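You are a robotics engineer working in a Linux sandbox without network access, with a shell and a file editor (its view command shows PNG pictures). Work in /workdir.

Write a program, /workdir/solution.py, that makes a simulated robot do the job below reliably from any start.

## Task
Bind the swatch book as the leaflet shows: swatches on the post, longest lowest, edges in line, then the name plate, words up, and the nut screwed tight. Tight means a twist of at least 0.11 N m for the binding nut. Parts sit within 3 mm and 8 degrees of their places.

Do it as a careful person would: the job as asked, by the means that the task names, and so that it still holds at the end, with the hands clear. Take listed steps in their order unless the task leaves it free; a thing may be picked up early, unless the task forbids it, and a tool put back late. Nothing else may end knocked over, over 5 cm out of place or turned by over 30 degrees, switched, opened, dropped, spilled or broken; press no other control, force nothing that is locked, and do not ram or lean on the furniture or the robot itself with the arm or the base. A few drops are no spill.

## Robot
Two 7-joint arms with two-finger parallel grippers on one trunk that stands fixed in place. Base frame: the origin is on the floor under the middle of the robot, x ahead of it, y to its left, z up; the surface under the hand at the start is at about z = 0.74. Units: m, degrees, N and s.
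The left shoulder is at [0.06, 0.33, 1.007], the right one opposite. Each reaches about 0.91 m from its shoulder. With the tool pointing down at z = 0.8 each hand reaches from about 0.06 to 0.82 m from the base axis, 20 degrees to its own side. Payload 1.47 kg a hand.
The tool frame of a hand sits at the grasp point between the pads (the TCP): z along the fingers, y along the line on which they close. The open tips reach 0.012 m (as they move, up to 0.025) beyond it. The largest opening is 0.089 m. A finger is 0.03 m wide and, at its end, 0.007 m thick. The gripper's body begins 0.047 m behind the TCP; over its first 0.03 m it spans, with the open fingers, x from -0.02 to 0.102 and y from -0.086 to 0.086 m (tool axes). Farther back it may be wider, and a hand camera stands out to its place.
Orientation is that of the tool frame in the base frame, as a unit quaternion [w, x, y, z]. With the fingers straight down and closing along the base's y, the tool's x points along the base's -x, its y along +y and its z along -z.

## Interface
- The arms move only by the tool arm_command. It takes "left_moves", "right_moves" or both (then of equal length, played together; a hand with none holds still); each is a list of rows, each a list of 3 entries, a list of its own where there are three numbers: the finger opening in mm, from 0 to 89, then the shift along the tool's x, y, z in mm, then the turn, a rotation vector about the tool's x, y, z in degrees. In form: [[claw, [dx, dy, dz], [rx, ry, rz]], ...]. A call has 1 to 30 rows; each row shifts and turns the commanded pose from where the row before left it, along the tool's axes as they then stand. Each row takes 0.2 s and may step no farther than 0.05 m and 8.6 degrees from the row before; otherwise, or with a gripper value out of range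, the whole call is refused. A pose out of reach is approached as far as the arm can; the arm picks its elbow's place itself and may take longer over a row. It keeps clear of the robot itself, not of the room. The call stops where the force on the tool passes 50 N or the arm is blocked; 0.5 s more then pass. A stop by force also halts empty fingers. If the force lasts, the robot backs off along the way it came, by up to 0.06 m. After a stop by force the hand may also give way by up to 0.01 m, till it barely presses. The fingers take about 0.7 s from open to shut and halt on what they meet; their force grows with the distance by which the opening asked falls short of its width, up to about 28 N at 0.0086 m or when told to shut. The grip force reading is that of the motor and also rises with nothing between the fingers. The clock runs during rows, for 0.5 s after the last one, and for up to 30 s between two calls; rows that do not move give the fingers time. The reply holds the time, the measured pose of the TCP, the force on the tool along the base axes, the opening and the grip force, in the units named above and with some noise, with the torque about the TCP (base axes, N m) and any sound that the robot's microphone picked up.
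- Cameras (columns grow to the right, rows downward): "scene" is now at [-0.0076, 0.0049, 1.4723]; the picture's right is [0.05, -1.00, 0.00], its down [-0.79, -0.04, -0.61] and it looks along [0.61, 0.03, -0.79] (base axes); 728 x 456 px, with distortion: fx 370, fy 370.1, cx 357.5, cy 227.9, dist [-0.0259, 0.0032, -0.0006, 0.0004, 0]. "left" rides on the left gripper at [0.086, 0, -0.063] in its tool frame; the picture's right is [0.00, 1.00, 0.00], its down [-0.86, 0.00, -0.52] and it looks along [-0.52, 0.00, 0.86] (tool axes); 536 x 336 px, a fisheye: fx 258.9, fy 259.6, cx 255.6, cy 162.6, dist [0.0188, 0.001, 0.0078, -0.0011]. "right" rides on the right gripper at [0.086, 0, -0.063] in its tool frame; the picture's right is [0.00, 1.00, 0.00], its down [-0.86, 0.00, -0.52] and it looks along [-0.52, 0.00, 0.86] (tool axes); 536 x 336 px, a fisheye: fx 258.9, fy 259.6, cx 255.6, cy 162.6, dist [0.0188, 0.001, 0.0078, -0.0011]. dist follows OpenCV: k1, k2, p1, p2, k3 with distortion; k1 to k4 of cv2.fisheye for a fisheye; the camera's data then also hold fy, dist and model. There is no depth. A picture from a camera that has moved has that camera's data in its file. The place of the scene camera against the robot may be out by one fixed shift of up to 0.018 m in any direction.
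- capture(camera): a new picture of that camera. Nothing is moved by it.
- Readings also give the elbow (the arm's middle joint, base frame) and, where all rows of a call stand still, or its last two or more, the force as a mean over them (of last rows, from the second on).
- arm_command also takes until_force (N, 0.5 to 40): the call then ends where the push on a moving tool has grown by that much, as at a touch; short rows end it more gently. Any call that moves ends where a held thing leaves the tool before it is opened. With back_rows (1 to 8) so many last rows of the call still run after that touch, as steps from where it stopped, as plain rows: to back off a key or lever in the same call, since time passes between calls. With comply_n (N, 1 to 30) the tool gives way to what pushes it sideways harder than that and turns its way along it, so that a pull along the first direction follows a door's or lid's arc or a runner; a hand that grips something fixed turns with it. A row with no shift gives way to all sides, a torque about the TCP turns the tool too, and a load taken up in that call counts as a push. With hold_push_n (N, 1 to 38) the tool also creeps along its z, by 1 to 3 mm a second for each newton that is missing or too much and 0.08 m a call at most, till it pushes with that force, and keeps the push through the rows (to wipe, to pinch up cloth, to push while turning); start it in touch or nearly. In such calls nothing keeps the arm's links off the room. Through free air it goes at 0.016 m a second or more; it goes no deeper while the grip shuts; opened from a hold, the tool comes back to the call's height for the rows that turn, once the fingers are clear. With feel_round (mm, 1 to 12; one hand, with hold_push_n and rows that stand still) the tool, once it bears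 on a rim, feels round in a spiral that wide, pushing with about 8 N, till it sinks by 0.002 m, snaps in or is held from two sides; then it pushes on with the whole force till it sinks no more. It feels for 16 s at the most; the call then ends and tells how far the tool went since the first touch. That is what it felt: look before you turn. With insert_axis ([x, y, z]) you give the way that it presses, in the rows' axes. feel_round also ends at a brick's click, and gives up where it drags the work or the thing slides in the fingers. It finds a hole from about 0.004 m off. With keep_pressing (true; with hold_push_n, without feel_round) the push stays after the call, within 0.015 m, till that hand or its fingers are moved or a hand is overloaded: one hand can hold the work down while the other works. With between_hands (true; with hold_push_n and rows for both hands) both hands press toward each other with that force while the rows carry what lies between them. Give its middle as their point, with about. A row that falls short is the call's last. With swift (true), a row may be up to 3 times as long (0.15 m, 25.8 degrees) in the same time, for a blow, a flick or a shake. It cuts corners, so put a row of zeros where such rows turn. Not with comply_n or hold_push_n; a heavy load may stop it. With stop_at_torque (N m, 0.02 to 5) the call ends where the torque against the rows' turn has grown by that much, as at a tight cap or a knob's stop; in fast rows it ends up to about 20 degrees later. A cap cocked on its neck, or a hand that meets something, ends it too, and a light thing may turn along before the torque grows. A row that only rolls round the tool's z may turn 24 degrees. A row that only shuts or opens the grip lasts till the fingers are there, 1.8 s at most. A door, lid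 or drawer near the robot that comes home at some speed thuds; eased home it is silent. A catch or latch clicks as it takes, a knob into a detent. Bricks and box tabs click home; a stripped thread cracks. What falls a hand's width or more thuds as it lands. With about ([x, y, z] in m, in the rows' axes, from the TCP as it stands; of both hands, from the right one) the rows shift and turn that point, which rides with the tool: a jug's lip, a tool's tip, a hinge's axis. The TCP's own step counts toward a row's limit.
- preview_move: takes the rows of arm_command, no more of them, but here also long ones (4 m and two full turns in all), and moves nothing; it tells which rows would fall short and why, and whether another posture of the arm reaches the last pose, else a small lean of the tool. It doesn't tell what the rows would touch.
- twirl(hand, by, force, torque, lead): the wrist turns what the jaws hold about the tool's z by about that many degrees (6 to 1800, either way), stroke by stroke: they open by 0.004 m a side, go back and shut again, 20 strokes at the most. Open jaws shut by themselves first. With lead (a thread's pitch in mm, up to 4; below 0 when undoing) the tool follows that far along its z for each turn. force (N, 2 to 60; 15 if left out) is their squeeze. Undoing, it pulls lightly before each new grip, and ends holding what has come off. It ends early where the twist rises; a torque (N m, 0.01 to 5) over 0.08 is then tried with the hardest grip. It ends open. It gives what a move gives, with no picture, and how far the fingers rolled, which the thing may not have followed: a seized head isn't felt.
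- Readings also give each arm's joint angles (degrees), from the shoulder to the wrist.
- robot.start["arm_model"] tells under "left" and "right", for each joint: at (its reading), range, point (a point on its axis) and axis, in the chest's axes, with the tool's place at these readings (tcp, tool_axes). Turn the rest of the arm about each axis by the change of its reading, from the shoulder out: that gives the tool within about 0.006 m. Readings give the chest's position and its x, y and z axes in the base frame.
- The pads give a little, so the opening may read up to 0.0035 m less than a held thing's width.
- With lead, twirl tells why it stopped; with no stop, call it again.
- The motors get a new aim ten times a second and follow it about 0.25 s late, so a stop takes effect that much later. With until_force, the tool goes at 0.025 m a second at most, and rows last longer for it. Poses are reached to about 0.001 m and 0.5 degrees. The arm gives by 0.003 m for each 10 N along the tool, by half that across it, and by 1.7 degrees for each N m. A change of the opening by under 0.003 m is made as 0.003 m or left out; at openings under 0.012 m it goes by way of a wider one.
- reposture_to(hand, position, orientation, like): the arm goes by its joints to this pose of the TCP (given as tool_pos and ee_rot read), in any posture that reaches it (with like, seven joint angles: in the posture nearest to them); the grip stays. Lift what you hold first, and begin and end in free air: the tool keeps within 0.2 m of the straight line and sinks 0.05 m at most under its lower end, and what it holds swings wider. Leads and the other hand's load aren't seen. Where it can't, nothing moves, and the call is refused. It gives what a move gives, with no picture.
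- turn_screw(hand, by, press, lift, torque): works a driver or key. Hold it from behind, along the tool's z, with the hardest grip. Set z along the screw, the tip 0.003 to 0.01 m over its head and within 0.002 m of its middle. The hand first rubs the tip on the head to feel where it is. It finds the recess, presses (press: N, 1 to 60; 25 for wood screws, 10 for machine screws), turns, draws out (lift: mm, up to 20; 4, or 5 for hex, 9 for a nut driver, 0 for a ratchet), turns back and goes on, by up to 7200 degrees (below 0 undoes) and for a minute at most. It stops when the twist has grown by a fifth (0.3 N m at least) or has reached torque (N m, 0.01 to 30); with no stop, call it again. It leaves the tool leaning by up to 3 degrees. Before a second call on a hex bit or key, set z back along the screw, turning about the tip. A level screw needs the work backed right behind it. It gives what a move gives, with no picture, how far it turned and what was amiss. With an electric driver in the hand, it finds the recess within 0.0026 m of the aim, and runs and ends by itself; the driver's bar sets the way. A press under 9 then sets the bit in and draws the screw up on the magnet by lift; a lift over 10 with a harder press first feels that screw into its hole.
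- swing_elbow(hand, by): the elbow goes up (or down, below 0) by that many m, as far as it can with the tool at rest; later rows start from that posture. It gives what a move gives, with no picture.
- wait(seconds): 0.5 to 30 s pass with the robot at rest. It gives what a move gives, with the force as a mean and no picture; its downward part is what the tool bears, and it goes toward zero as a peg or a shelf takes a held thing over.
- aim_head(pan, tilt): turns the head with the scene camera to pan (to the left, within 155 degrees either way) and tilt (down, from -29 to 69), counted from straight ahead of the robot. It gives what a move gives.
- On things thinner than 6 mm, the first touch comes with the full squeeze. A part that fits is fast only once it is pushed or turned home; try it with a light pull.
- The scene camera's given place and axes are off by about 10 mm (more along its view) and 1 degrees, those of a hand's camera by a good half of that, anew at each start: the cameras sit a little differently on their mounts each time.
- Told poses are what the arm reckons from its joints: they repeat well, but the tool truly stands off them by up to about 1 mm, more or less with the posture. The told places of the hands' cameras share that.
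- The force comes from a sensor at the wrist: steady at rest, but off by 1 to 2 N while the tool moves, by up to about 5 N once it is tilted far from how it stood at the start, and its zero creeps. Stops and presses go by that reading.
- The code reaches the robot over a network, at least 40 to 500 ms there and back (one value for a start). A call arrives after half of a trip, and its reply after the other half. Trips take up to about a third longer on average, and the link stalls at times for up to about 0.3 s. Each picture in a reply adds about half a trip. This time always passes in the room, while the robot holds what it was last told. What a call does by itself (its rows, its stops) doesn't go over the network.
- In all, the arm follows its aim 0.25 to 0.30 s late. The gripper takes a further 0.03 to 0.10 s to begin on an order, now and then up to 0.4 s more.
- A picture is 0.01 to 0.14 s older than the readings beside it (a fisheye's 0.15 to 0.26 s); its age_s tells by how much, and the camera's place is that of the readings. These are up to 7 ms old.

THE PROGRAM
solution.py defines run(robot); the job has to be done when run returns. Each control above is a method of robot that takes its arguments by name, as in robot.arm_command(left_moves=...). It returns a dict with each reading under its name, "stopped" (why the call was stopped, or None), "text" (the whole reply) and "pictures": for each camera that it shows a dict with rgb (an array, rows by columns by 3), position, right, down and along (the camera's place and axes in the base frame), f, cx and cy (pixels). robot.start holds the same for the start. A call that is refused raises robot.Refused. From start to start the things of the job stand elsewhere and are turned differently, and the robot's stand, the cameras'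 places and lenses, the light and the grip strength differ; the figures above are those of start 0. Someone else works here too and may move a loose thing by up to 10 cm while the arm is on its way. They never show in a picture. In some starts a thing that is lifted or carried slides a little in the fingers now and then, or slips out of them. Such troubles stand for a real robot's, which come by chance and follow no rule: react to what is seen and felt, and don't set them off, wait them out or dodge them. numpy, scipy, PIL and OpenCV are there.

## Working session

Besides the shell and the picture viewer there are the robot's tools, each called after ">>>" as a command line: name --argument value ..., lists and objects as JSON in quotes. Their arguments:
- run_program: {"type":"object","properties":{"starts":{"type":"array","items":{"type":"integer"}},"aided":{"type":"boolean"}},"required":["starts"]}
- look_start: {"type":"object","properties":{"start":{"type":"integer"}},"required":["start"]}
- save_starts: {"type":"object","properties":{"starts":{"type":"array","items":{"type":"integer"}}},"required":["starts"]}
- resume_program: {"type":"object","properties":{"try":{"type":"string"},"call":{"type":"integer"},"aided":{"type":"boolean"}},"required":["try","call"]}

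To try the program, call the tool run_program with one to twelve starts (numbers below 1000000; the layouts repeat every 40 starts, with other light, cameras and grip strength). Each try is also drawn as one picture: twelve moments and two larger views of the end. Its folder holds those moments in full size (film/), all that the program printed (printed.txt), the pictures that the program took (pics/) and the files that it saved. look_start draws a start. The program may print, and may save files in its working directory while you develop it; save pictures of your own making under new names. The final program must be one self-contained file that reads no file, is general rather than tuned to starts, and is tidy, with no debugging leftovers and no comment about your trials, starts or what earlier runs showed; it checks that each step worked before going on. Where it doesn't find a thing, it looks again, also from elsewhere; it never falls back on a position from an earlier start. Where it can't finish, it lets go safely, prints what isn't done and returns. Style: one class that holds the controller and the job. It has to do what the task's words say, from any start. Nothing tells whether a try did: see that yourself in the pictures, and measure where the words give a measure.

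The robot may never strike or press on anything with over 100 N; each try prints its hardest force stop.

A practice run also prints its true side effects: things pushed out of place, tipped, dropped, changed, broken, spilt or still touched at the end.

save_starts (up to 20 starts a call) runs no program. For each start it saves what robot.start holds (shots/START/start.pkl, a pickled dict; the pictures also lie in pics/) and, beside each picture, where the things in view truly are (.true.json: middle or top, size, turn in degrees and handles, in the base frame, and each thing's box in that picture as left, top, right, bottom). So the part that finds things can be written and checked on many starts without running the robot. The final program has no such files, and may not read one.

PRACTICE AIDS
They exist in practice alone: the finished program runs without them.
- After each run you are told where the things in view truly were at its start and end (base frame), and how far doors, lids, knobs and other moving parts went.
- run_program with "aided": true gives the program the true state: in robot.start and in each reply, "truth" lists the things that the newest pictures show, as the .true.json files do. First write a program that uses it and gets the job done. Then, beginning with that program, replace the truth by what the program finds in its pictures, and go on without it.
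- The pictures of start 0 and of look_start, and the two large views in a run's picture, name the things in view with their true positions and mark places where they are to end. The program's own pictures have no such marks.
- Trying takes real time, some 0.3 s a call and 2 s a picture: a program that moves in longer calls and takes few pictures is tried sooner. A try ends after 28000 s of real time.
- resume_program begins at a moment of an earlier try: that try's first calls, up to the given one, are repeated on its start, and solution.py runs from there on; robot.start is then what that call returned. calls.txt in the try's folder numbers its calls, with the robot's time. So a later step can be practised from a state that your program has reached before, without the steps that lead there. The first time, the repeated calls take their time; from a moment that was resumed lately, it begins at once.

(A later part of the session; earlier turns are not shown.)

```bash
cd /workdir && ls -la . src && cat src/10_head.py src/20_arm.py
```

```text
.:
total 220
drwxr-xr-x  8 agent agent  4096 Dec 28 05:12 .
drwxr-xr-x 22 root  root   4096 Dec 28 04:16 ..
-rw-r--r--  1 agent agent  1846 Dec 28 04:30 ba.py
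-rw-r--r--  1 agent agent  2407 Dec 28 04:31 ba2.py
-rw-r--r--  1 agent agent  2058 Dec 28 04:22 base.py
-rw-r--r--  1 agent agent  1771 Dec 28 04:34 col.py
-rw-r--r--  1 agent agent 45742 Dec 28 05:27 core.py
-rw-r--r--  1 agent agent  2532 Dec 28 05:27 dev.py
-rw-r--r--  1 agent agent  3236 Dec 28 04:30 eng.py
-rw-r--r--  1 agent agent  1743 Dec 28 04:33 feas.py
-rwxr-xr-x  1 agent agent   125 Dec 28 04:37 mk.sh
-rw-r--r--  1 agent agent   587 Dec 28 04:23 mont.py
-rw-r--r--  1 agent agent  1837 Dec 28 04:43 off.py
-rw-r--r--  1 agent agent  1011 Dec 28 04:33 orth.py
-rw-r--r--  1 agent agent  1092 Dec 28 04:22 p1.py
-rw-r--r--  1 agent agent  2408 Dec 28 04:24 p2.py
-rw-r--r--  1 agent agent  1583 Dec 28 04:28 p3.py
drwxr-xr-x  2 agent agent  4096 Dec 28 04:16 pics
-rw-r--r--  1 agent agent   261 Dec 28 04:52 r1.py
-rw-r--r--  1 agent agent   866 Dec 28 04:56 r2.py
-rw-r--r--  1 agent agent   364 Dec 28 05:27 r3.py
-rw-r--r--  1 agent agent  1463 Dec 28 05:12 res.py
drwxr-xr-x 20 agent agent  4096 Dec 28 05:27 runs
drwxr-xr-x 42 agent agent  4096 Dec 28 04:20 shots
-rw-r--r--  1 agent agent 53826 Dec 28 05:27 solution.py
drwxr-xr-x  2 agent agent  4096 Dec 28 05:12 src
drwxr-xr-x  3 agent agent  4096 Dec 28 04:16 start0
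-rw-r--r--  1 agent agent  1068 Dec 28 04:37 t_find.py
-rw-r--r--  1 agent agent  1991 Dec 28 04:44 t_stat.py
-rw-r--r--  1 agent agent   426 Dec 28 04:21 truth.py
drwxr-xr-x  2 agent agent  4096 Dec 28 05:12 v

src:
total 64
drwxr-xr-x 2 agent agent  4096 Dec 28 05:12 .
drwxr-xr-x 8 agent agent  4096 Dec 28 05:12 ..
-rw-r--r-- 1 agent agent  5035 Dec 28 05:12 10_head.py
-rw-r--r-- 1 agent agent  8525 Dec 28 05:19 20_arm.py
-rw-r--r-- 1 agent agent 18169 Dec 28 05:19 30_eye.py
-rw-r--r-- 1 agent agent  7511 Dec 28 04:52 40_survey.py
-rw-r--r-- 1 agent agent  6502 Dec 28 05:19 50_job.py
"""Bind the leather swatch book: swatches on the post, longest lowest, then name plate and nut.

All lengths are in m and all angles in degrees. A pose is a 4 x 4 matrix in the base frame.
A part's own frame lies on its top face in the middle of its hole (the board's: at the foot
of its post), with x toward the near end and z up. The direction of x is its heading.
"""
from types import SimpleNamespace as Record

import cv2
import numpy as np
from scipy import ndimage
from scipy.spatial.transform import Rotation


def shape(name, length, colour, width=0.05, thick=0.0029, end=0.016, corner=0.006,
          hole=0.0067, top=0.0198, grip=0.025, shiny=False):
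    """A flat part. end and grip: from its hole to its near end and back to where it is gripped;
    top: its height where it is laid out."""
    return Record(name=name, length=length, colour=np.array(colour, float), width=width, thick=thick,
                  end=end, corner=corner, hole=hole, top=top, grip=grip, shiny=shiny)


SWATCHES = [
    shape("black swatch", 0.154, (52, 52, 52)),
    shape("brown swatch", 0.141, (110, 76, 57)),
    shape("red swatch", 0.128, (132, 50, 48)),
    shape("blue swatch", 0.115, (64, 82, 125)),
    shape("green swatch", 0.102, (78, 108, 80)),
    shape("orange swatch", 0.089, (190, 107, 49)),
    shape("tan swatch", 0.076, (187, 160, 120)),
    shape("white swatch", 0.063, (203, 196, 179)),
]
PLATE = shape("name plate", 0.049, (177, 179, 174), thick=0.004, grip=0.015, shiny=True)
NUT = shape("binding nut", 0.0245, (158, 124, 55), width=0.0245, thick=0.0125, end=0.01225,
            corner=0.01225, hole=0.0062, top=0.0125, grip=0, shiny=True)
BOARD = shape("back board", 0.179, (105, 81, 61), width=0.058, thick=0.005, end=0.02,
              hole=0, top=0.005, grip=0.045)
LABEL = shape("label", 0.014, (215, 210, 190), width=0.047, thick=0, end=-0.143, corner=0.001, hole=0)
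POST = Record(top=0.044, colour=np.array((190, 150, 60.0)))
LAYERS = SWATCHES + [PLATE]

HANDS = {"left": 1, "right": -1}
# How far the finger tips stand beyond the TCP, by the opening.
TIP_REACH = ((0, 0.023, 0.03, 0.05, 0.06, 0.07, 0.089),
             (0.0244, 0.0252, 0.025, 0.0229, 0.0212, 0.0189, 0.0124))
FINGER_WIDTH = 0.03
WIDE_OPEN = 0.089
CARRY_HEIGHT = 0.06      # of the finger tips over the table: clear of the post
FACE_DOWN = np.diag([1.0, -1, -1, 1])


def frame(position=(0, 0, 0), turn=(0, 0, 0)):
    """The pose with this position and this rotation vector."""
    pose = np.eye(4)
    pose[:3, :3] = Rotation.from_rotvec(turn, degrees=True).as_matrix()
    pose[:3, 3] = position
    return pose


def level(position, heading):
    return frame(position, (0, 0, heading))


def apply(pose, points):
    return np.asarray(points) @ pose[:3, :3].T + pose[:3, 3]


def raised(pose, by):
    return frame((0, 0, by)) @ pose


def turn_of(pose):
    return Rotation.from_matrix(pose[:3, :3]).as_rotvec(degrees=True)


def split(pose):
    """The heading of an upright pose, and the rotation vector that tilts it."""
    axis = np.cross((0, 0, 1), pose[:3, 2])
    tilt = np.degrees(axis * np.arccos(np.clip(pose[2, 2], -1, 1)) / (np.linalg.norm(axis) + 1e-12))
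    x = frame(turn=-tilt)[:3, :3] @ pose[:3, 0]
    return np.degrees(np.arctan2(x[1], x[0])), tilt


def heading_of(pose):
    return split(pose)[0]


def tilt_of(pose):
    return np.linalg.norm(split(pose)[1])


def wrap(angle):
    return (angle + 180) % 360 - 180


def apart(a, b):
    """The distance of two poses, seen from above."""
    return np.linalg.norm(a[:2, 3] - b[:2, 3])


def middle(part, pose):
    return apply(pose, (part.end - part.length / 2, 0, 0))


def tip_reach(opening):
    return np.interp(opening, *TIP_REACH)


def adjust(errors, values, weight, scale, rounds=4):
    """Least squares that disregard errors far over scale, for values expected within about 1."""
    unit = np.eye(len(values))
    for _ in range(rounds):
        error = errors(values)
        slopes = np.column_stack([(errors(values + 1e-3 * step) - error) / 1e-3 for step in unit])
        trust = weight / (1 + (error / scale) ** 2)
        values = values - np.linalg.solve(slopes.T @ (trust[:, None] * slopes) + unit,
                                          slopes.T @ (trust * error) + values)
    return values


class SwatchBookBinder:
    def __init__(self, robot):
        self.robot = robot
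        self.state = robot.start
        self.arms = {hand: self.measure_arm(hand) for hand in HANDS}
        self.claw = {hand: self.opening(hand) for hand in HANDS}
        self.mount = {hand: self.told_mount(hand) for hand in HANDS}
        self.table = {hand: 0.74 for hand in HANDS}     # as each arm reckons it
        self.table_colour = {}
        self.views = []                                 # of the survey, for finding free room
        self.places = {}                                # part name -> pose where last seen
        self.held = {hand: None for hand in HANDS}
        self.stacked = 0                                # layers on the post

    # ------------------------------------------------------------------ arms

    def measure_arm(self, hand):
        """The shoulder's place and the lengths that decide how far the hand reaches."""
        model = self.robot.start["arm_model"][hand]
        joints, tcp = np.array(model["point"]), np.array(model["tcp"])
        along = np.array(model["tool_axes"])[2]
        hand_length = (tcp - joints[5]) @ along
        return Record(
            shoulder=joints[1] + self.robot.start["chest position"],
            length=np.linalg.norm(joints[3] - joints[1]) + np.linalg.norm(joints[5] - joints[3]),
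            hand_length=hand_length,
            wrist_offset=np.linalg.norm(tcp - joints[5] - hand_length * along),
            wrist_sense=-np.sign(np.dot(model["axis"][6], along)))

    def tool(self, hand):
        pose = frame(self.state[hand + "_tool_pos"])
        pose[:3, :3] = Rotation.from_quat(np.roll(self.state[hand + "_ee_rot"], -1)).as_matrix()
        return pose

    def opening(self, hand):
        return self.state[hand + "_gripper_width"]

    def spare_reach(self, hand, tool):
        """How much farther than this pose the arm could stretch."""
        arm, along = self.arms[hand], tool[:3, 2]
        span = tool[:3, 3] - arm.hand_length * along - arm.shoulder
        across = np.linalg.norm(span - (span @ along) * along) - arm.wrist_offset
        return arm.length - np.hypot(across, span @ along)

    def bearing(self, hand, pose):
        """The direction from the shoulder to a pose, seen from above."""
        x, y = pose[:2, 3] - self.arms[hand].shoulder[:2]
        return np.degrees(np.arctan2(y, x))

    def nearest_hand(self, pose):
        return "left" if pose[1, 3] > 0 else "right"

    def within_reach(self, hand, tool, point, axis=None):
        """The tool leant about a point, and about an axis if given, till the arm reaches it."""
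        outward = -level((0, 0, 0), self.bearing(hand, tool))[:3, 1]
        axis = outward if axis is None else axis * np.copysign(1, axis @ outward)
        for lean in np.arange(0, 40, 0.5):
            leant = frame(point, axis * lean) @ frame(-point) @ tool
            if self.spare_reach(hand, leant) > 0.012:
                return leant
        raise RuntimeError(f"the {hand} hand cannot reach {np.round(point, 2)}")

    def wrist_turn(self, hand, goal):
        """The change of heading to the goal, the way round that the wrist's range allows."""
        start, sense = self.tool(hand), self.arms[hand].wrist_sense
        turn = wrap(heading_of(goal @ FACE_DOWN) - heading_of(start @ FACE_DOWN))
        swing = wrap(self.bearing(hand, goal) - self.bearing(hand, start))
        wrist = self.state[hand + "_joint angles"][6] + sense * (turn - swing)
        if abs(wrist) > 180 and abs(turn - swing) > 5:
            turn -= 360 * sense * np.sign(wrist)
        return turn

    def send(self, hand, rows, **stops):
        """Play rows of (shift, turn); True if they ran to their end."""
        claw = float(min(89, 1000 * self.claw[hand]))
        rows = [[claw, [1000 * float(v) for v in shift], [float(v) for v in turn]]
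                for shift, turn in rows]
        for first in range(0, len(rows), 30):
            self.state = self.robot.arm_command(**{hand + "_moves": rows[first:first + 30]}, **stops)
            if self.state["stopped"]:
                return False
        return True

    def move(self, hand, goal, step=0.035, still=0, **stops):
        """Go straight to the goal, then stand still for so many rows; False if stopped."""
        start = self.tool(hand)
        heading, tilt = split(start @ FACE_DOWN)
        turn, more_tilt = self.wrist_turn(hand, goal), split(goal @ FACE_DOWN)[1] - tilt
        way = goal[:3, 3] - start[:3, 3]
        count = int(max(np.linalg.norm(way) / step, np.hypot(turn, np.linalg.norm(more_tilt)) / 8)) + 1
        poses = [frame(start[:3, 3] + t * way, tilt + t * more_tilt)
                 @ level((0, 0, 0), heading + t * turn) @ FACE_DOWN
                 for t in np.linspace(0, 1, count + 1)]
        steps = [np.linalg.inv(a) @ b for a, b in zip(poses, poses[1:])] + [np.eye(4)] * still
        return self.send(hand, [(s[:3, 3], turn_of(s)) for s in steps], **stops)

    def shift(self, hand, way, step=0.035, still=0, **stops):
        """Shift the commanded pose by a vector in the base frame; False if stopped."""
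        count = int(np.linalg.norm(way) / step) + 1
        part = self.tool(hand)[:3, :3].T @ way / count
        return self.send(hand, [(part, np.zeros(3))] * count + [np.zeros((2, 3))] * still, **stops)

    def set_claw(self, hand, opening):
        self.claw[hand] = opening
        return self.send(hand, [np.zeros((2, 3))] * 2)

    def miss(self, hand, goal):
        """How far the tool stands from the goal: distance and angle."""
        error = np.linalg.inv(goal) @ self.tool(hand)
        return np.linalg.norm(error[:3, 3]), np.linalg.norm(turn_of(error))

    def settle(self, hand, goal, point=(0, 0, 0)):
        """Come down to the goal, and again from a corrected place if a point of the tool misses.

        The joints' play stays the same only while the arm keeps moving the same way.
        """
        run_up = np.array([0, 0, 0.008])
        free = self.move(hand, raised(goal, run_up[2]))
        for attempt in range(4):
            free = free and self.shift(hand, -run_up, step=0.004, still=1)
            error = apply(goal, point) - apply(self.tool(hand), point)
            if not free or np.linalg.norm(error[:2]) < 0.00045 or attempt == 3:
                return free
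            free = self.shift(hand, run_up + 0.8 * error)

    def lower(self, hand, by, force=3, step=0.004):
        """Go straight down, gently; False if the hand or what it holds touched something."""
        return self.shift(hand, (0, 0, -by), step=step, until_force=force)

    def reposture(self, hand, goal):
        """Go to the goal by the joints, with the elbow up."""
        bearing, side = self.bearing(hand, goal), HANDS[hand]
        wrist = self.arms[hand].wrist_sense * wrap(heading_of(goal @ FACE_DOWN) - bearing)
        quaternion = np.roll(Rotation.from_matrix(goal[:3, :3]).as_quat(), 1)
        self.state = self.robot.reposture_to(
            hand=hand, position=goal[:3, 3].tolist(), orientation=quaternion.tolist(),
            like=[float(-side * bearing), 10, 0, 105, 0, 65, float(wrist)])

    def rise(self, hand):
        """Lift the finger tips straight up to the carrying height."""
        tool = self.tool(hand)
        short = self.table[hand] + CARRY_HEIGHT + tip_reach(self.opening(hand)) - tool[2, 3]
        return short < 0.003 or self.shift(hand, (0, 0, short), step=0.02)

    def travel(self, hand, goal, still=2):
        """Go to the goal over everything on the table; False if a held part slipped out."""
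        other = "left" if hand == "right" else "right"
        if HANDS[other] * (self.tool(other)[1, 3] - goal[1, 3]) < 0.3:
            self.park(other)
        lowest = self.table[hand] + CARRY_HEIGHT + tip_reach(self.claw[hand])
        above = raised(goal, max(0, lowest - goal[2, 3]))
        ways = [above] if above[2, 3] - goal[2, 3] < 0.002 else [above, goal]
        free = self.rise(hand) and all(
            self.move(hand, pose, still=still * (pose is ways[-1])) for pose in ways)
        if not free and self.held[hand] and not self.is_holding(hand):
            return False
        distance, angle = self.miss(hand, goal)
        if distance > 0.005 or angle > 2:
            self.rise(hand)
            self.reposture(hand, raised(above, 0.05))
            self.move(hand, goal, still=still)
            distance, angle = self.miss(hand, goal)
            if distance > 0.005 or angle > 2:
                raise RuntimeError(f"the {hand} hand did not get to {np.round(goal[:3, 3], 3)}")
        return True

    def park(self, hand):
        heading = heading_of(self.tool(hand) @ FACE_DOWN)
        goal = level((0.45, 0.46 * HANDS[hand], self.table[hand] + 0.2), np.clip(heading, -120, 120))
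        self.rise(hand)
        self.move(hand, goal @ FACE_DOWN, step=0.045)
        if abs(self.state[hand + "_joint angles"][2]) > 30 and not self.held[hand]:
            self.reposture(hand, goal @ FACE_DOWN)

    def is_holding(self, hand):
        """Whether the fingers, asked to shut further, stand on the held part."""
        self.set_claw(hand, self.claw[hand])
        return abs(self.opening(hand) - self.held[hand].part.width) < 0.0025
```

```bash
cd /workdir && cat src/30_eye.py
```

```text
    # --------------------------------------------------------------- cameras

    def told_mount(self, hand):
        """The camera's pose in the tool frame, as the robot tells it."""
        picture = self.state["pictures"][hand]
        camera = frame(picture["position"])
        axes = np.column_stack([picture[axis] for axis in ("right", "down", "along")])
        camera[:3, :3] = Rotation.from_matrix(axes).as_matrix()
        return np.linalg.inv(self.tool(hand)) @ camera

    def look(self, hand):
        """A picture of the hand's camera, with a mask of what the hand itself leaves free."""
        return self.make_view(hand, self.robot.capture(camera=hand)["pictures"][hand])

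    def make_view(self, hand, picture):
        view = Record(hand=hand, lens=picture, tool=self.tool(hand),
                      rgb=picture["rgb"].astype(np.float32))
        view.free = np.zeros(view.rgb.shape[:2], np.float32)
        view.free[2:-12, 2:-2] = 1
        rows, columns = np.indices(view.free.shape)
        view.free[np.hypot(columns - picture["cx"], rows - picture["cy"]) > 1.08 * picture["f"]] = 0
        half, tip = self.opening(hand) / 2, tip_reach(self.opening(hand))
        for side in (1, -1):
            for thick, front, back in ((0.009, -0.001, 0.014), (0.015, 0.012, 0.04), (0.05, 0.036, 0.07)):
                self.hide(view, apply(view.tool, [(x, side * y, tip - z) for x in (-0.017, 0, 0.017)
                                                  for y in (half - 0.001, half + thick)
                                                  for z in (front, back)]))
        return view

    def hide(self, view, points):
        """Take what these points span out of the view's mask."""
        hull = cv2.convexHull(np.round(self.project(view, points)).astype(np.int32))
        cv2.fillConvexPoly(view.free, hull, 0)

    def camera(self, view):
        return view.tool @ self.mount[view.hand]

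    def project(self, view, points, camera=None):
        """The pixels at which the fisheye shows points of the base frame."""
        camera = self.camera(view) if camera is None else camera
        local, lens = (points - camera[:3, 3]) @ camera[:3, :3], view.lens
        radius = np.maximum(np.hypot(local[..., 0], local[..., 1]), 1e-9)
        angle = np.arctan2(radius, local[..., 2])
        scale = angle * np.polyval([*lens["dist"][3::-1], 1], np.minimum(angle, 1.4) ** 2) / radius
        return local[..., :2] * scale[..., None] * (lens["f"], lens["fy"]) + (lens["cx"], lens["cy"])

    @staticmethod
    def sample(image, pixels):
        grid = pixels.astype(np.float32).reshape(len(pixels), -1, 2)
        values = cv2.remap(image, grid[..., 0], grid[..., 1], cv2.INTER_LINEAR)
        return values.reshape(pixels.shape[:-1] + image.shape[2:])

    def colours(self, view, points):
        """The colours seen at these points, and which of them are in free view."""
        pixels = self.project(view, points)
        return self.sample(view.rgb, pixels), self.sample(view.free, pixels) > 0.99

    def top_view(self, view, centre, radius, cell):
        """A square of the level plane through centre: rows along x, columns along y."""
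        steps = np.arange(-round(radius / cell), round(radius / cell) + 1) * cell
        points = np.stack(np.meshgrid(steps, steps, [0], indexing="ij"), -1)[:, :, 0] + centre
        return (points, *self.colours(view, points))

    @staticmethod
    def tint(rgb):
        """Two hues and the brightness, on a scale on which light and shade only add."""
        red, green, blue = np.moveaxis(np.log(rgb + 12), -1, 0)
        return np.stack([red - green, blue - green, (red + green + blue) / 3], -1)

    def likeness(self, rgb, colour, hue=0.11, light=0.45):
        """From 0 to 1: how well colours agree with a given one."""
        difference = (self.tint(rgb) - self.tint(colour)) / (hue, hue, light)
        return np.exp(-0.5 * (difference ** 2).sum(-1))

    def part_likeness(self, rgb, part):
        return self.likeness(rgb, part.colour, *((0.16, 0.8) if part.shiny else ()))

    def table_likeness(self, rgb, hand):
        return self.likeness(rgb, self.table_colour[hand], hue=0.07, light=0.6)

    def learn_table_colour(self, view):
        """The table's colour is the commonest one in the middle of the work space."""
        _, rgb, free = self.top_view(view, (0.6, 0, self.table[view.hand]), 0.24, 0.008)
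        rgb = rgb[free]
        votes = self.likeness(rgb[None], rgb[::10, None], hue=0.03, light=0.3)
        self.table_colour[view.hand] = np.median(rgb[votes[votes.sum(1).argmax()] > 0.3], axis=0)

    # -------------------------------------------------------------- outlines

    def outline(self, part):
        """Points on a part's top edges, their normals, and which edge each is on (4: the hole).

        The label stands in for the board's far edge, which it outshines.
        """
        x, y = part.length / 2 - part.corner, part.width / 2 - part.corner
        rim = []
        for edge, (a, b) in enumerate((((x, -y), (x, y)), ((x, y), (-x, y)),
                                       ((-x, y), (-x, -y)), ((-x, -y), (x, -y)))):
            count = int(np.hypot(a[0] - b[0], a[1] - b[1]) / 0.0025)
            rim += [(np.add(a, np.subtract(b, a) * (i + 0.5) / count), 90 * edge, edge)
                    for i in range(count)]
            arc = 2 if count else 8
            rim += [(np.array(b), 90 * (edge + (i + 0.5) / arc), (edge + 2 * i // arc) % 4)
                    for i in range(arc)]
        centres, angles, edges = (np.array(column) for column in zip(*rim))
        normals = np.column_stack([np.cos(np.radians(angles)), np.sin(np.radians(angles)), 0 * angles])
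        points = np.column_stack([centres + (part.end - part.length / 2, 0), 0 * angles])
        points += part.corner * normals
        if part.hole:
            angles = np.arange(20) * np.pi / 10
            ring = np.column_stack([np.cos(angles), np.sin(angles), 0 * angles])
            points, normals = np.vstack([points, ring * part.hole / 2]), np.vstack([normals, -ring])
            edges = np.append(edges, [4] * 20)
        if part is BOARD:
            label, kept = self.outline(LABEL), points[:, 0] > LABEL.end - LABEL.length
            points, normals = np.vstack([points[kept], label[0]]), np.vstack([normals[kept], label[1]])
            edges = np.append(edges[kept], [2] * len(label[2]))
        return points, normals, edges

    def find_edges(self, view, part, pose, span):
        """Across each point of the outline, the sharpest change of colour within span pixels."""
        points, normals, edges = self.outline(part)
        eye = apply(np.linalg.inv(pose), self.camera(view)[:3, 3])
        label = (edges == 2) & (part is BOARD)
        wall = np.outer((((eye - points) * normals).sum(1) > 0) & ~label, (0, 0, part.thick))

        def pixels(of):
            return self.project(view, apply(pose, of))

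        along = pixels(points + 1e-4 * np.cross((0, 0, 1), normals)) - pixels(points)
        along /= np.linalg.norm(along, axis=1, keepdims=True)
        across = along[:, ::-1] * (-1, 1)
        wall_width = abs(((pixels(points - wall) - pixels(points)) * across).sum(1))
        if part.colour.max() < 60:      # a dark part's side wall cannot be told from its face
            points = points - wall
        expected = pixels(points)
        offsets = np.arange(-span - 1.5, span + 1.6, 0.5)
        grid = (expected[:, None, None] + offsets[:, None, None] * across[:, None, None]
                + np.array([-1, 0, 1])[:, None] * along[:, None, None])
        profile = self.sample(view.rgb, grid).mean(2)
        change = np.linalg.norm(profile[:, 3:] - profile[:, :-3], axis=2)
        before, peak, after = change[:, :-2], change[:, 1:-1], change[:, 2:]
        offsets = offsets[1:-4] + 0.75
        colour = np.where(label[:, None], LABEL.colour, part.colour)[:, None]
        own = 0.2 + self.likeness(profile[:, :-5], colour, hue=0.16, light=0.8)
        merit = own * peak * (peak >= before) * (peak >= after) * np.exp(-(offsets / span) ** 2)
        best = np.arange(len(points)), merit.argmax(1)
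        bend = np.minimum(before[best] - 2 * peak[best] + after[best], -1e-3)
        offset = offsets[best[1]] + 0.25 * np.clip((before[best] - after[best]) / bend, -1, 1)
        seen = self.sample(view.free, grid[:, [0, len(offsets) // 2, -1], 1]).min(1) > 0.99
        sharp = (merit[best] > 0) * np.clip(peak[best] / 8 - 0.75, 0, 1)
        return Record(points=points, edges=edges, across=across, seen=seen, sharp=sharp,
                      pixels=expected + offset[:, None] * across, offset=offset, wall=wall_width,
                      weight=seen * sharp / (1 + (wall_width / 2) ** 2))

    def edge_errors(self, view, pose, found, camera=None):
        """By how many pixels a part at this pose misses the edges found."""
        pixels = self.project(view, apply(pose, found.points), camera)
        return ((pixels - found.pixels) * found.across).sum(1)

    def fit(self, view, part, pose, place=0.004, height=0.0, tilt=0.0, turn=10.0):
        """Fit a part's outline to the picture, from a pose that may be off by about so much."""
        leeway = np.array([place, place, height, tilt, tilt, turn * (part is not NUT)]) + 1e-9
        widest = place * view.lens["f"] / np.linalg.norm(pose[:3, 3] - self.camera(view)[:3, 3])
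        spans = [max(2, round(widest * share)) for share in (1, 0.7, 0.45, 0.25, 0)]
        change = np.zeros(6)

        def changed(by):
            return pose @ frame(*np.split(by * leeway, 2))

        for span in spans:
            found = self.find_edges(view, part, changed(change), span)
            change = adjust(lambda by: self.edge_errors(view, changed(by), found),
                            change, found.weight, span / 4)
        return changed(change)

    def support(self, view, part, pose, edges=range(4)):
        """From 0 to 1: how well the picture shows these edges of the part there."""
        found = self.find_edges(view, part, pose, 2)
        hits = found.sharp * (abs(found.offset) < 1 + found.wall / 2)
        sides = [hits[found.seen & (found.edges == edge)] for edge in edges]
        return np.mean([side.sum() / max(len(side), 3) for side in sides])

    def face_likeness(self, view, part, pose):
        """How well the top face has the part's colour."""
        rgb, free = self.colours(view, apply(pose, self.footprint(part, -0.004)))
        return self.part_likeness(rgb[free], part).mean() if free.any() else 0

    def hole_contrast(self, view, part, pose):
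        """How much the place of the hole stands out from the face round it."""
        angles = np.arange(12) * np.pi / 6
        rings = np.multiply.outer((0.001, 0.002, 0.003, 0.0055),
                                  np.column_stack([np.cos(angles), np.sin(angles), 0 * angles]))
        rgb, free = self.colours(view, apply(pose, rings))
        return np.linalg.norm(rgb[:3] - np.median(rgb[3], axis=0), axis=2).mean() if free.all() else None

    def layer_height(self, count):
        """Of the top of so many layers over the board's face."""
        return sum(part.thick for part in LAYERS[:count])

    def book_likeness(self, view, pose):
        """How well the label and each layer's free strip show their colours where they belong."""
        strips = [(LABEL.end - LABEL.length + 0.003, 0, LABEL.colour)]
        strips += [(part.end - part.length + 0.004, self.layer_height(i + 1), part.colour)
                   for i, part in enumerate(LAYERS[:self.stacked])]
        scores = []
        for x, z, colour in strips:
            rgb, free = self.colours(view, apply(pose, [(x, y, z) for y in np.linspace(-0.02, 0.02, 9)]))
            scores.append(np.mean(self.likeness(rgb, colour, hue=0.14, light=0.6) * free))
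        return np.array(scores)

    @staticmethod
    def turned_over(part, pose):
        """The poses that give the same outline as this one."""
        centre = frame((part.end - part.length / 2, 0, 0))
        step = 90 if abs(part.length - part.width) < 0.005 else 180
        return [pose @ centre @ level((0, 0, 0), turn) @ np.linalg.inv(centre)
                for turn in range(0, 360, step)]

    def turn_hole_first(self, view, part, pose):
        """Of the poses with the same outline, the one that has the hole (or the post) right."""
        poses = self.turned_over(part, pose)
        if part is BOARD:
            return max(poses, key=lambda option: self.book_likeness(view, option).sum())
        return max(poses, key=lambda option: self.hole_contrast(view, part, option) or 8)

    def candidates(self, view, part, centre, radius, headings):
        """Level poses round centre at which a top view looks like the part, best first."""
        cell = 0.001 if part is NUT else 0.002
        points, rgb, free = self.top_view(view, centre, radius + 0.6 * part.length, cell)
        rgb = cv2.GaussianBlur(rgb, (0, 0), 0.6)
        table = self.table_likeness(rgb, view.hand)
        inside = free * (1 - table if part is BOARD else self.part_likeness(rgb, part))
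        slopes = [slope * free[..., None] for slope in np.gradient(self.tint(rgb) * (1.5, 1.5, 1), axis=(0, 1))]
        length, width, size = round(part.length / cell), round(part.width / cell), len(rgb)

        def mean(image, rows, columns, down=0, right=0):
            return np.roll(cv2.blur(image, (columns, rows)), (-down, -right), (0, 1))

        found = []
        for heading in headings:
            cos, sin = np.cos(np.radians(heading)), np.sin(np.radians(heading))
            ends = (np.linalg.norm(cos * slopes[0] + sin * slopes[1], axis=2)
                    - np.linalg.norm(cos * slopes[1] - sin * slopes[0], axis=2)) / 0.05
            maps = np.dstack([np.clip(ends, 0, 1), np.clip(-ends, 0, 1), inside, table]).astype(np.float32)
            warp = cv2.getRotationMatrix2D((size // 2, size // 2), -float(heading), 1)
            ends, sides, face, around = cv2.split(cv2.warpAffine(maps, warp, (size, size)))
            ends, sides = cv2.dilate(ends, np.ones((3, 1))), cv2.dilate(sides, np.ones((1, 3)))
            score = sum(mean(ends, 1, width * 2 // 3, sign * length // 2, 0)
                        + mean(sides, length * 2 // 3, 1, 0, sign * width // 2) for sign in (1, -1)) / 4
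            score *= mean(face, *((length - 4, width - 4) if part is not NUT else (17, 17)))
            if part is BOARD or part is NUT:
                score *= 0.25 + sum(mean(around, 3, width, sign * (length // 2 + 6), 0)
                                    + mean(around, length, 3, 0, sign * (width // 2 + 6))
                                    for sign in (1, -1)) * 0.75 / 4
            for _ in range(2):
                _, best, _, (column, row) = cv2.minMaxLoc(score)
                cv2.circle(score, (column, row), width // 2, 0, -1)
                offset = (row - size // 2) * cell + part.length / 2 - part.end, (column - size // 2) * cell, 0
                found.append((best, level(centre, heading) @ frame(offset)))
        found.sort(key=lambda item: -item[0])
        distinct = []
        for score, pose in found:
            if score > 0.1 and all(np.linalg.norm(middle(part, pose) - middle(part, other)) > 0.01
                                   for _, other in distinct):
                distinct.append((score, pose))
        return distinct[:3]

    def is_shown(self, view, part, pose):
        """Whether the view shows the part there. Light parts stand out, so more is asked of them."""
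        if part is BOARD:
            strips = self.book_likeness(view, pose)
            face = strips.mean() if self.stacked else self.face_likeness(view, part, pose)
            return self.support(view, part, pose) > 0.6 and strips[0] > 0.4 and face > 0.25
        return self.support(view, part, pose) > (0.92 if part.colour.max() > 150 else 0.7)

    def find(self, view, part, centre, radius, headings=None, slack=0.003):
        """The part's pose if it shows within radius of centre (its top's middle), else None."""
        if headings is None or part is NUT:
            headings = [0] if part is NUT else range(0, 180, 4)
        best, best_score = None, 0
        for score, pose in self.candidates(view, part, centre, radius, headings):
            pose = self.fit(view, part, self.turn_hole_first(view, part, pose), height=slack)
            pose = self.turn_hole_first(view, part, pose)
            score *= self.support(view, part, pose) ** 2
            if score > best_score and abs(pose[2, 3] - centre[2]) < 2 * slack and self.is_shown(view, part, pose):
                best, best_score = pose, score
        return best

    def find_post(self, view, near):
        """The top of the post, seen from straight above as the middle of rings; None if unseen."""
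        cell = 0.00015
        points, rgb, free = self.top_view(view, near, 0.009, cell)
        radii = np.hypot(*np.mgrid[-30:31, -30:31]) * cell
        rings = [np.exp(-((radii - radius) / 0.0002) ** 2) for radius in np.arange(0.0015, 0.0037, 0.0003)]
        means = np.array([cv2.filter2D(rgb, -1, ring / ring.sum()) for ring in rings])
        contrast = np.sqrt((np.diff(means, axis=0) ** 2).sum((0, 3)))
        brass = self.likeness(cv2.blur(rgb, (17, 17)), POST.colour, hue=0.25, light=1.0)
        merit = contrast * (brass > 0.4) * ndimage.binary_erosion(free, iterations=24)
        best = np.unravel_index(merit.argmax(), merit.shape)
        self.note("post", 1000 * (points[best] - near)[:2], merit[best], brass[best], rgb[best])
        return points[best] if merit[best] > 12 else None

    def find_layer(self, view, book, index):
        """The pose of a layer on the post, and how well the view shows it."""
        part, pose = LAYERS[index], raised(book, self.layer_height(index + 1))
        turns = np.degrees(0.0015 / part.length) * np.arange(-25, 26)
        pose = max((pose @ level((0, 0, 0), turn) for turn in sorted(turns, key=abs)),
                   key=lambda option: self.support(view, part, option))
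        pose = self.fit(view, part, pose, place=0.001)
        return pose, self.support(view, part, pose)
```

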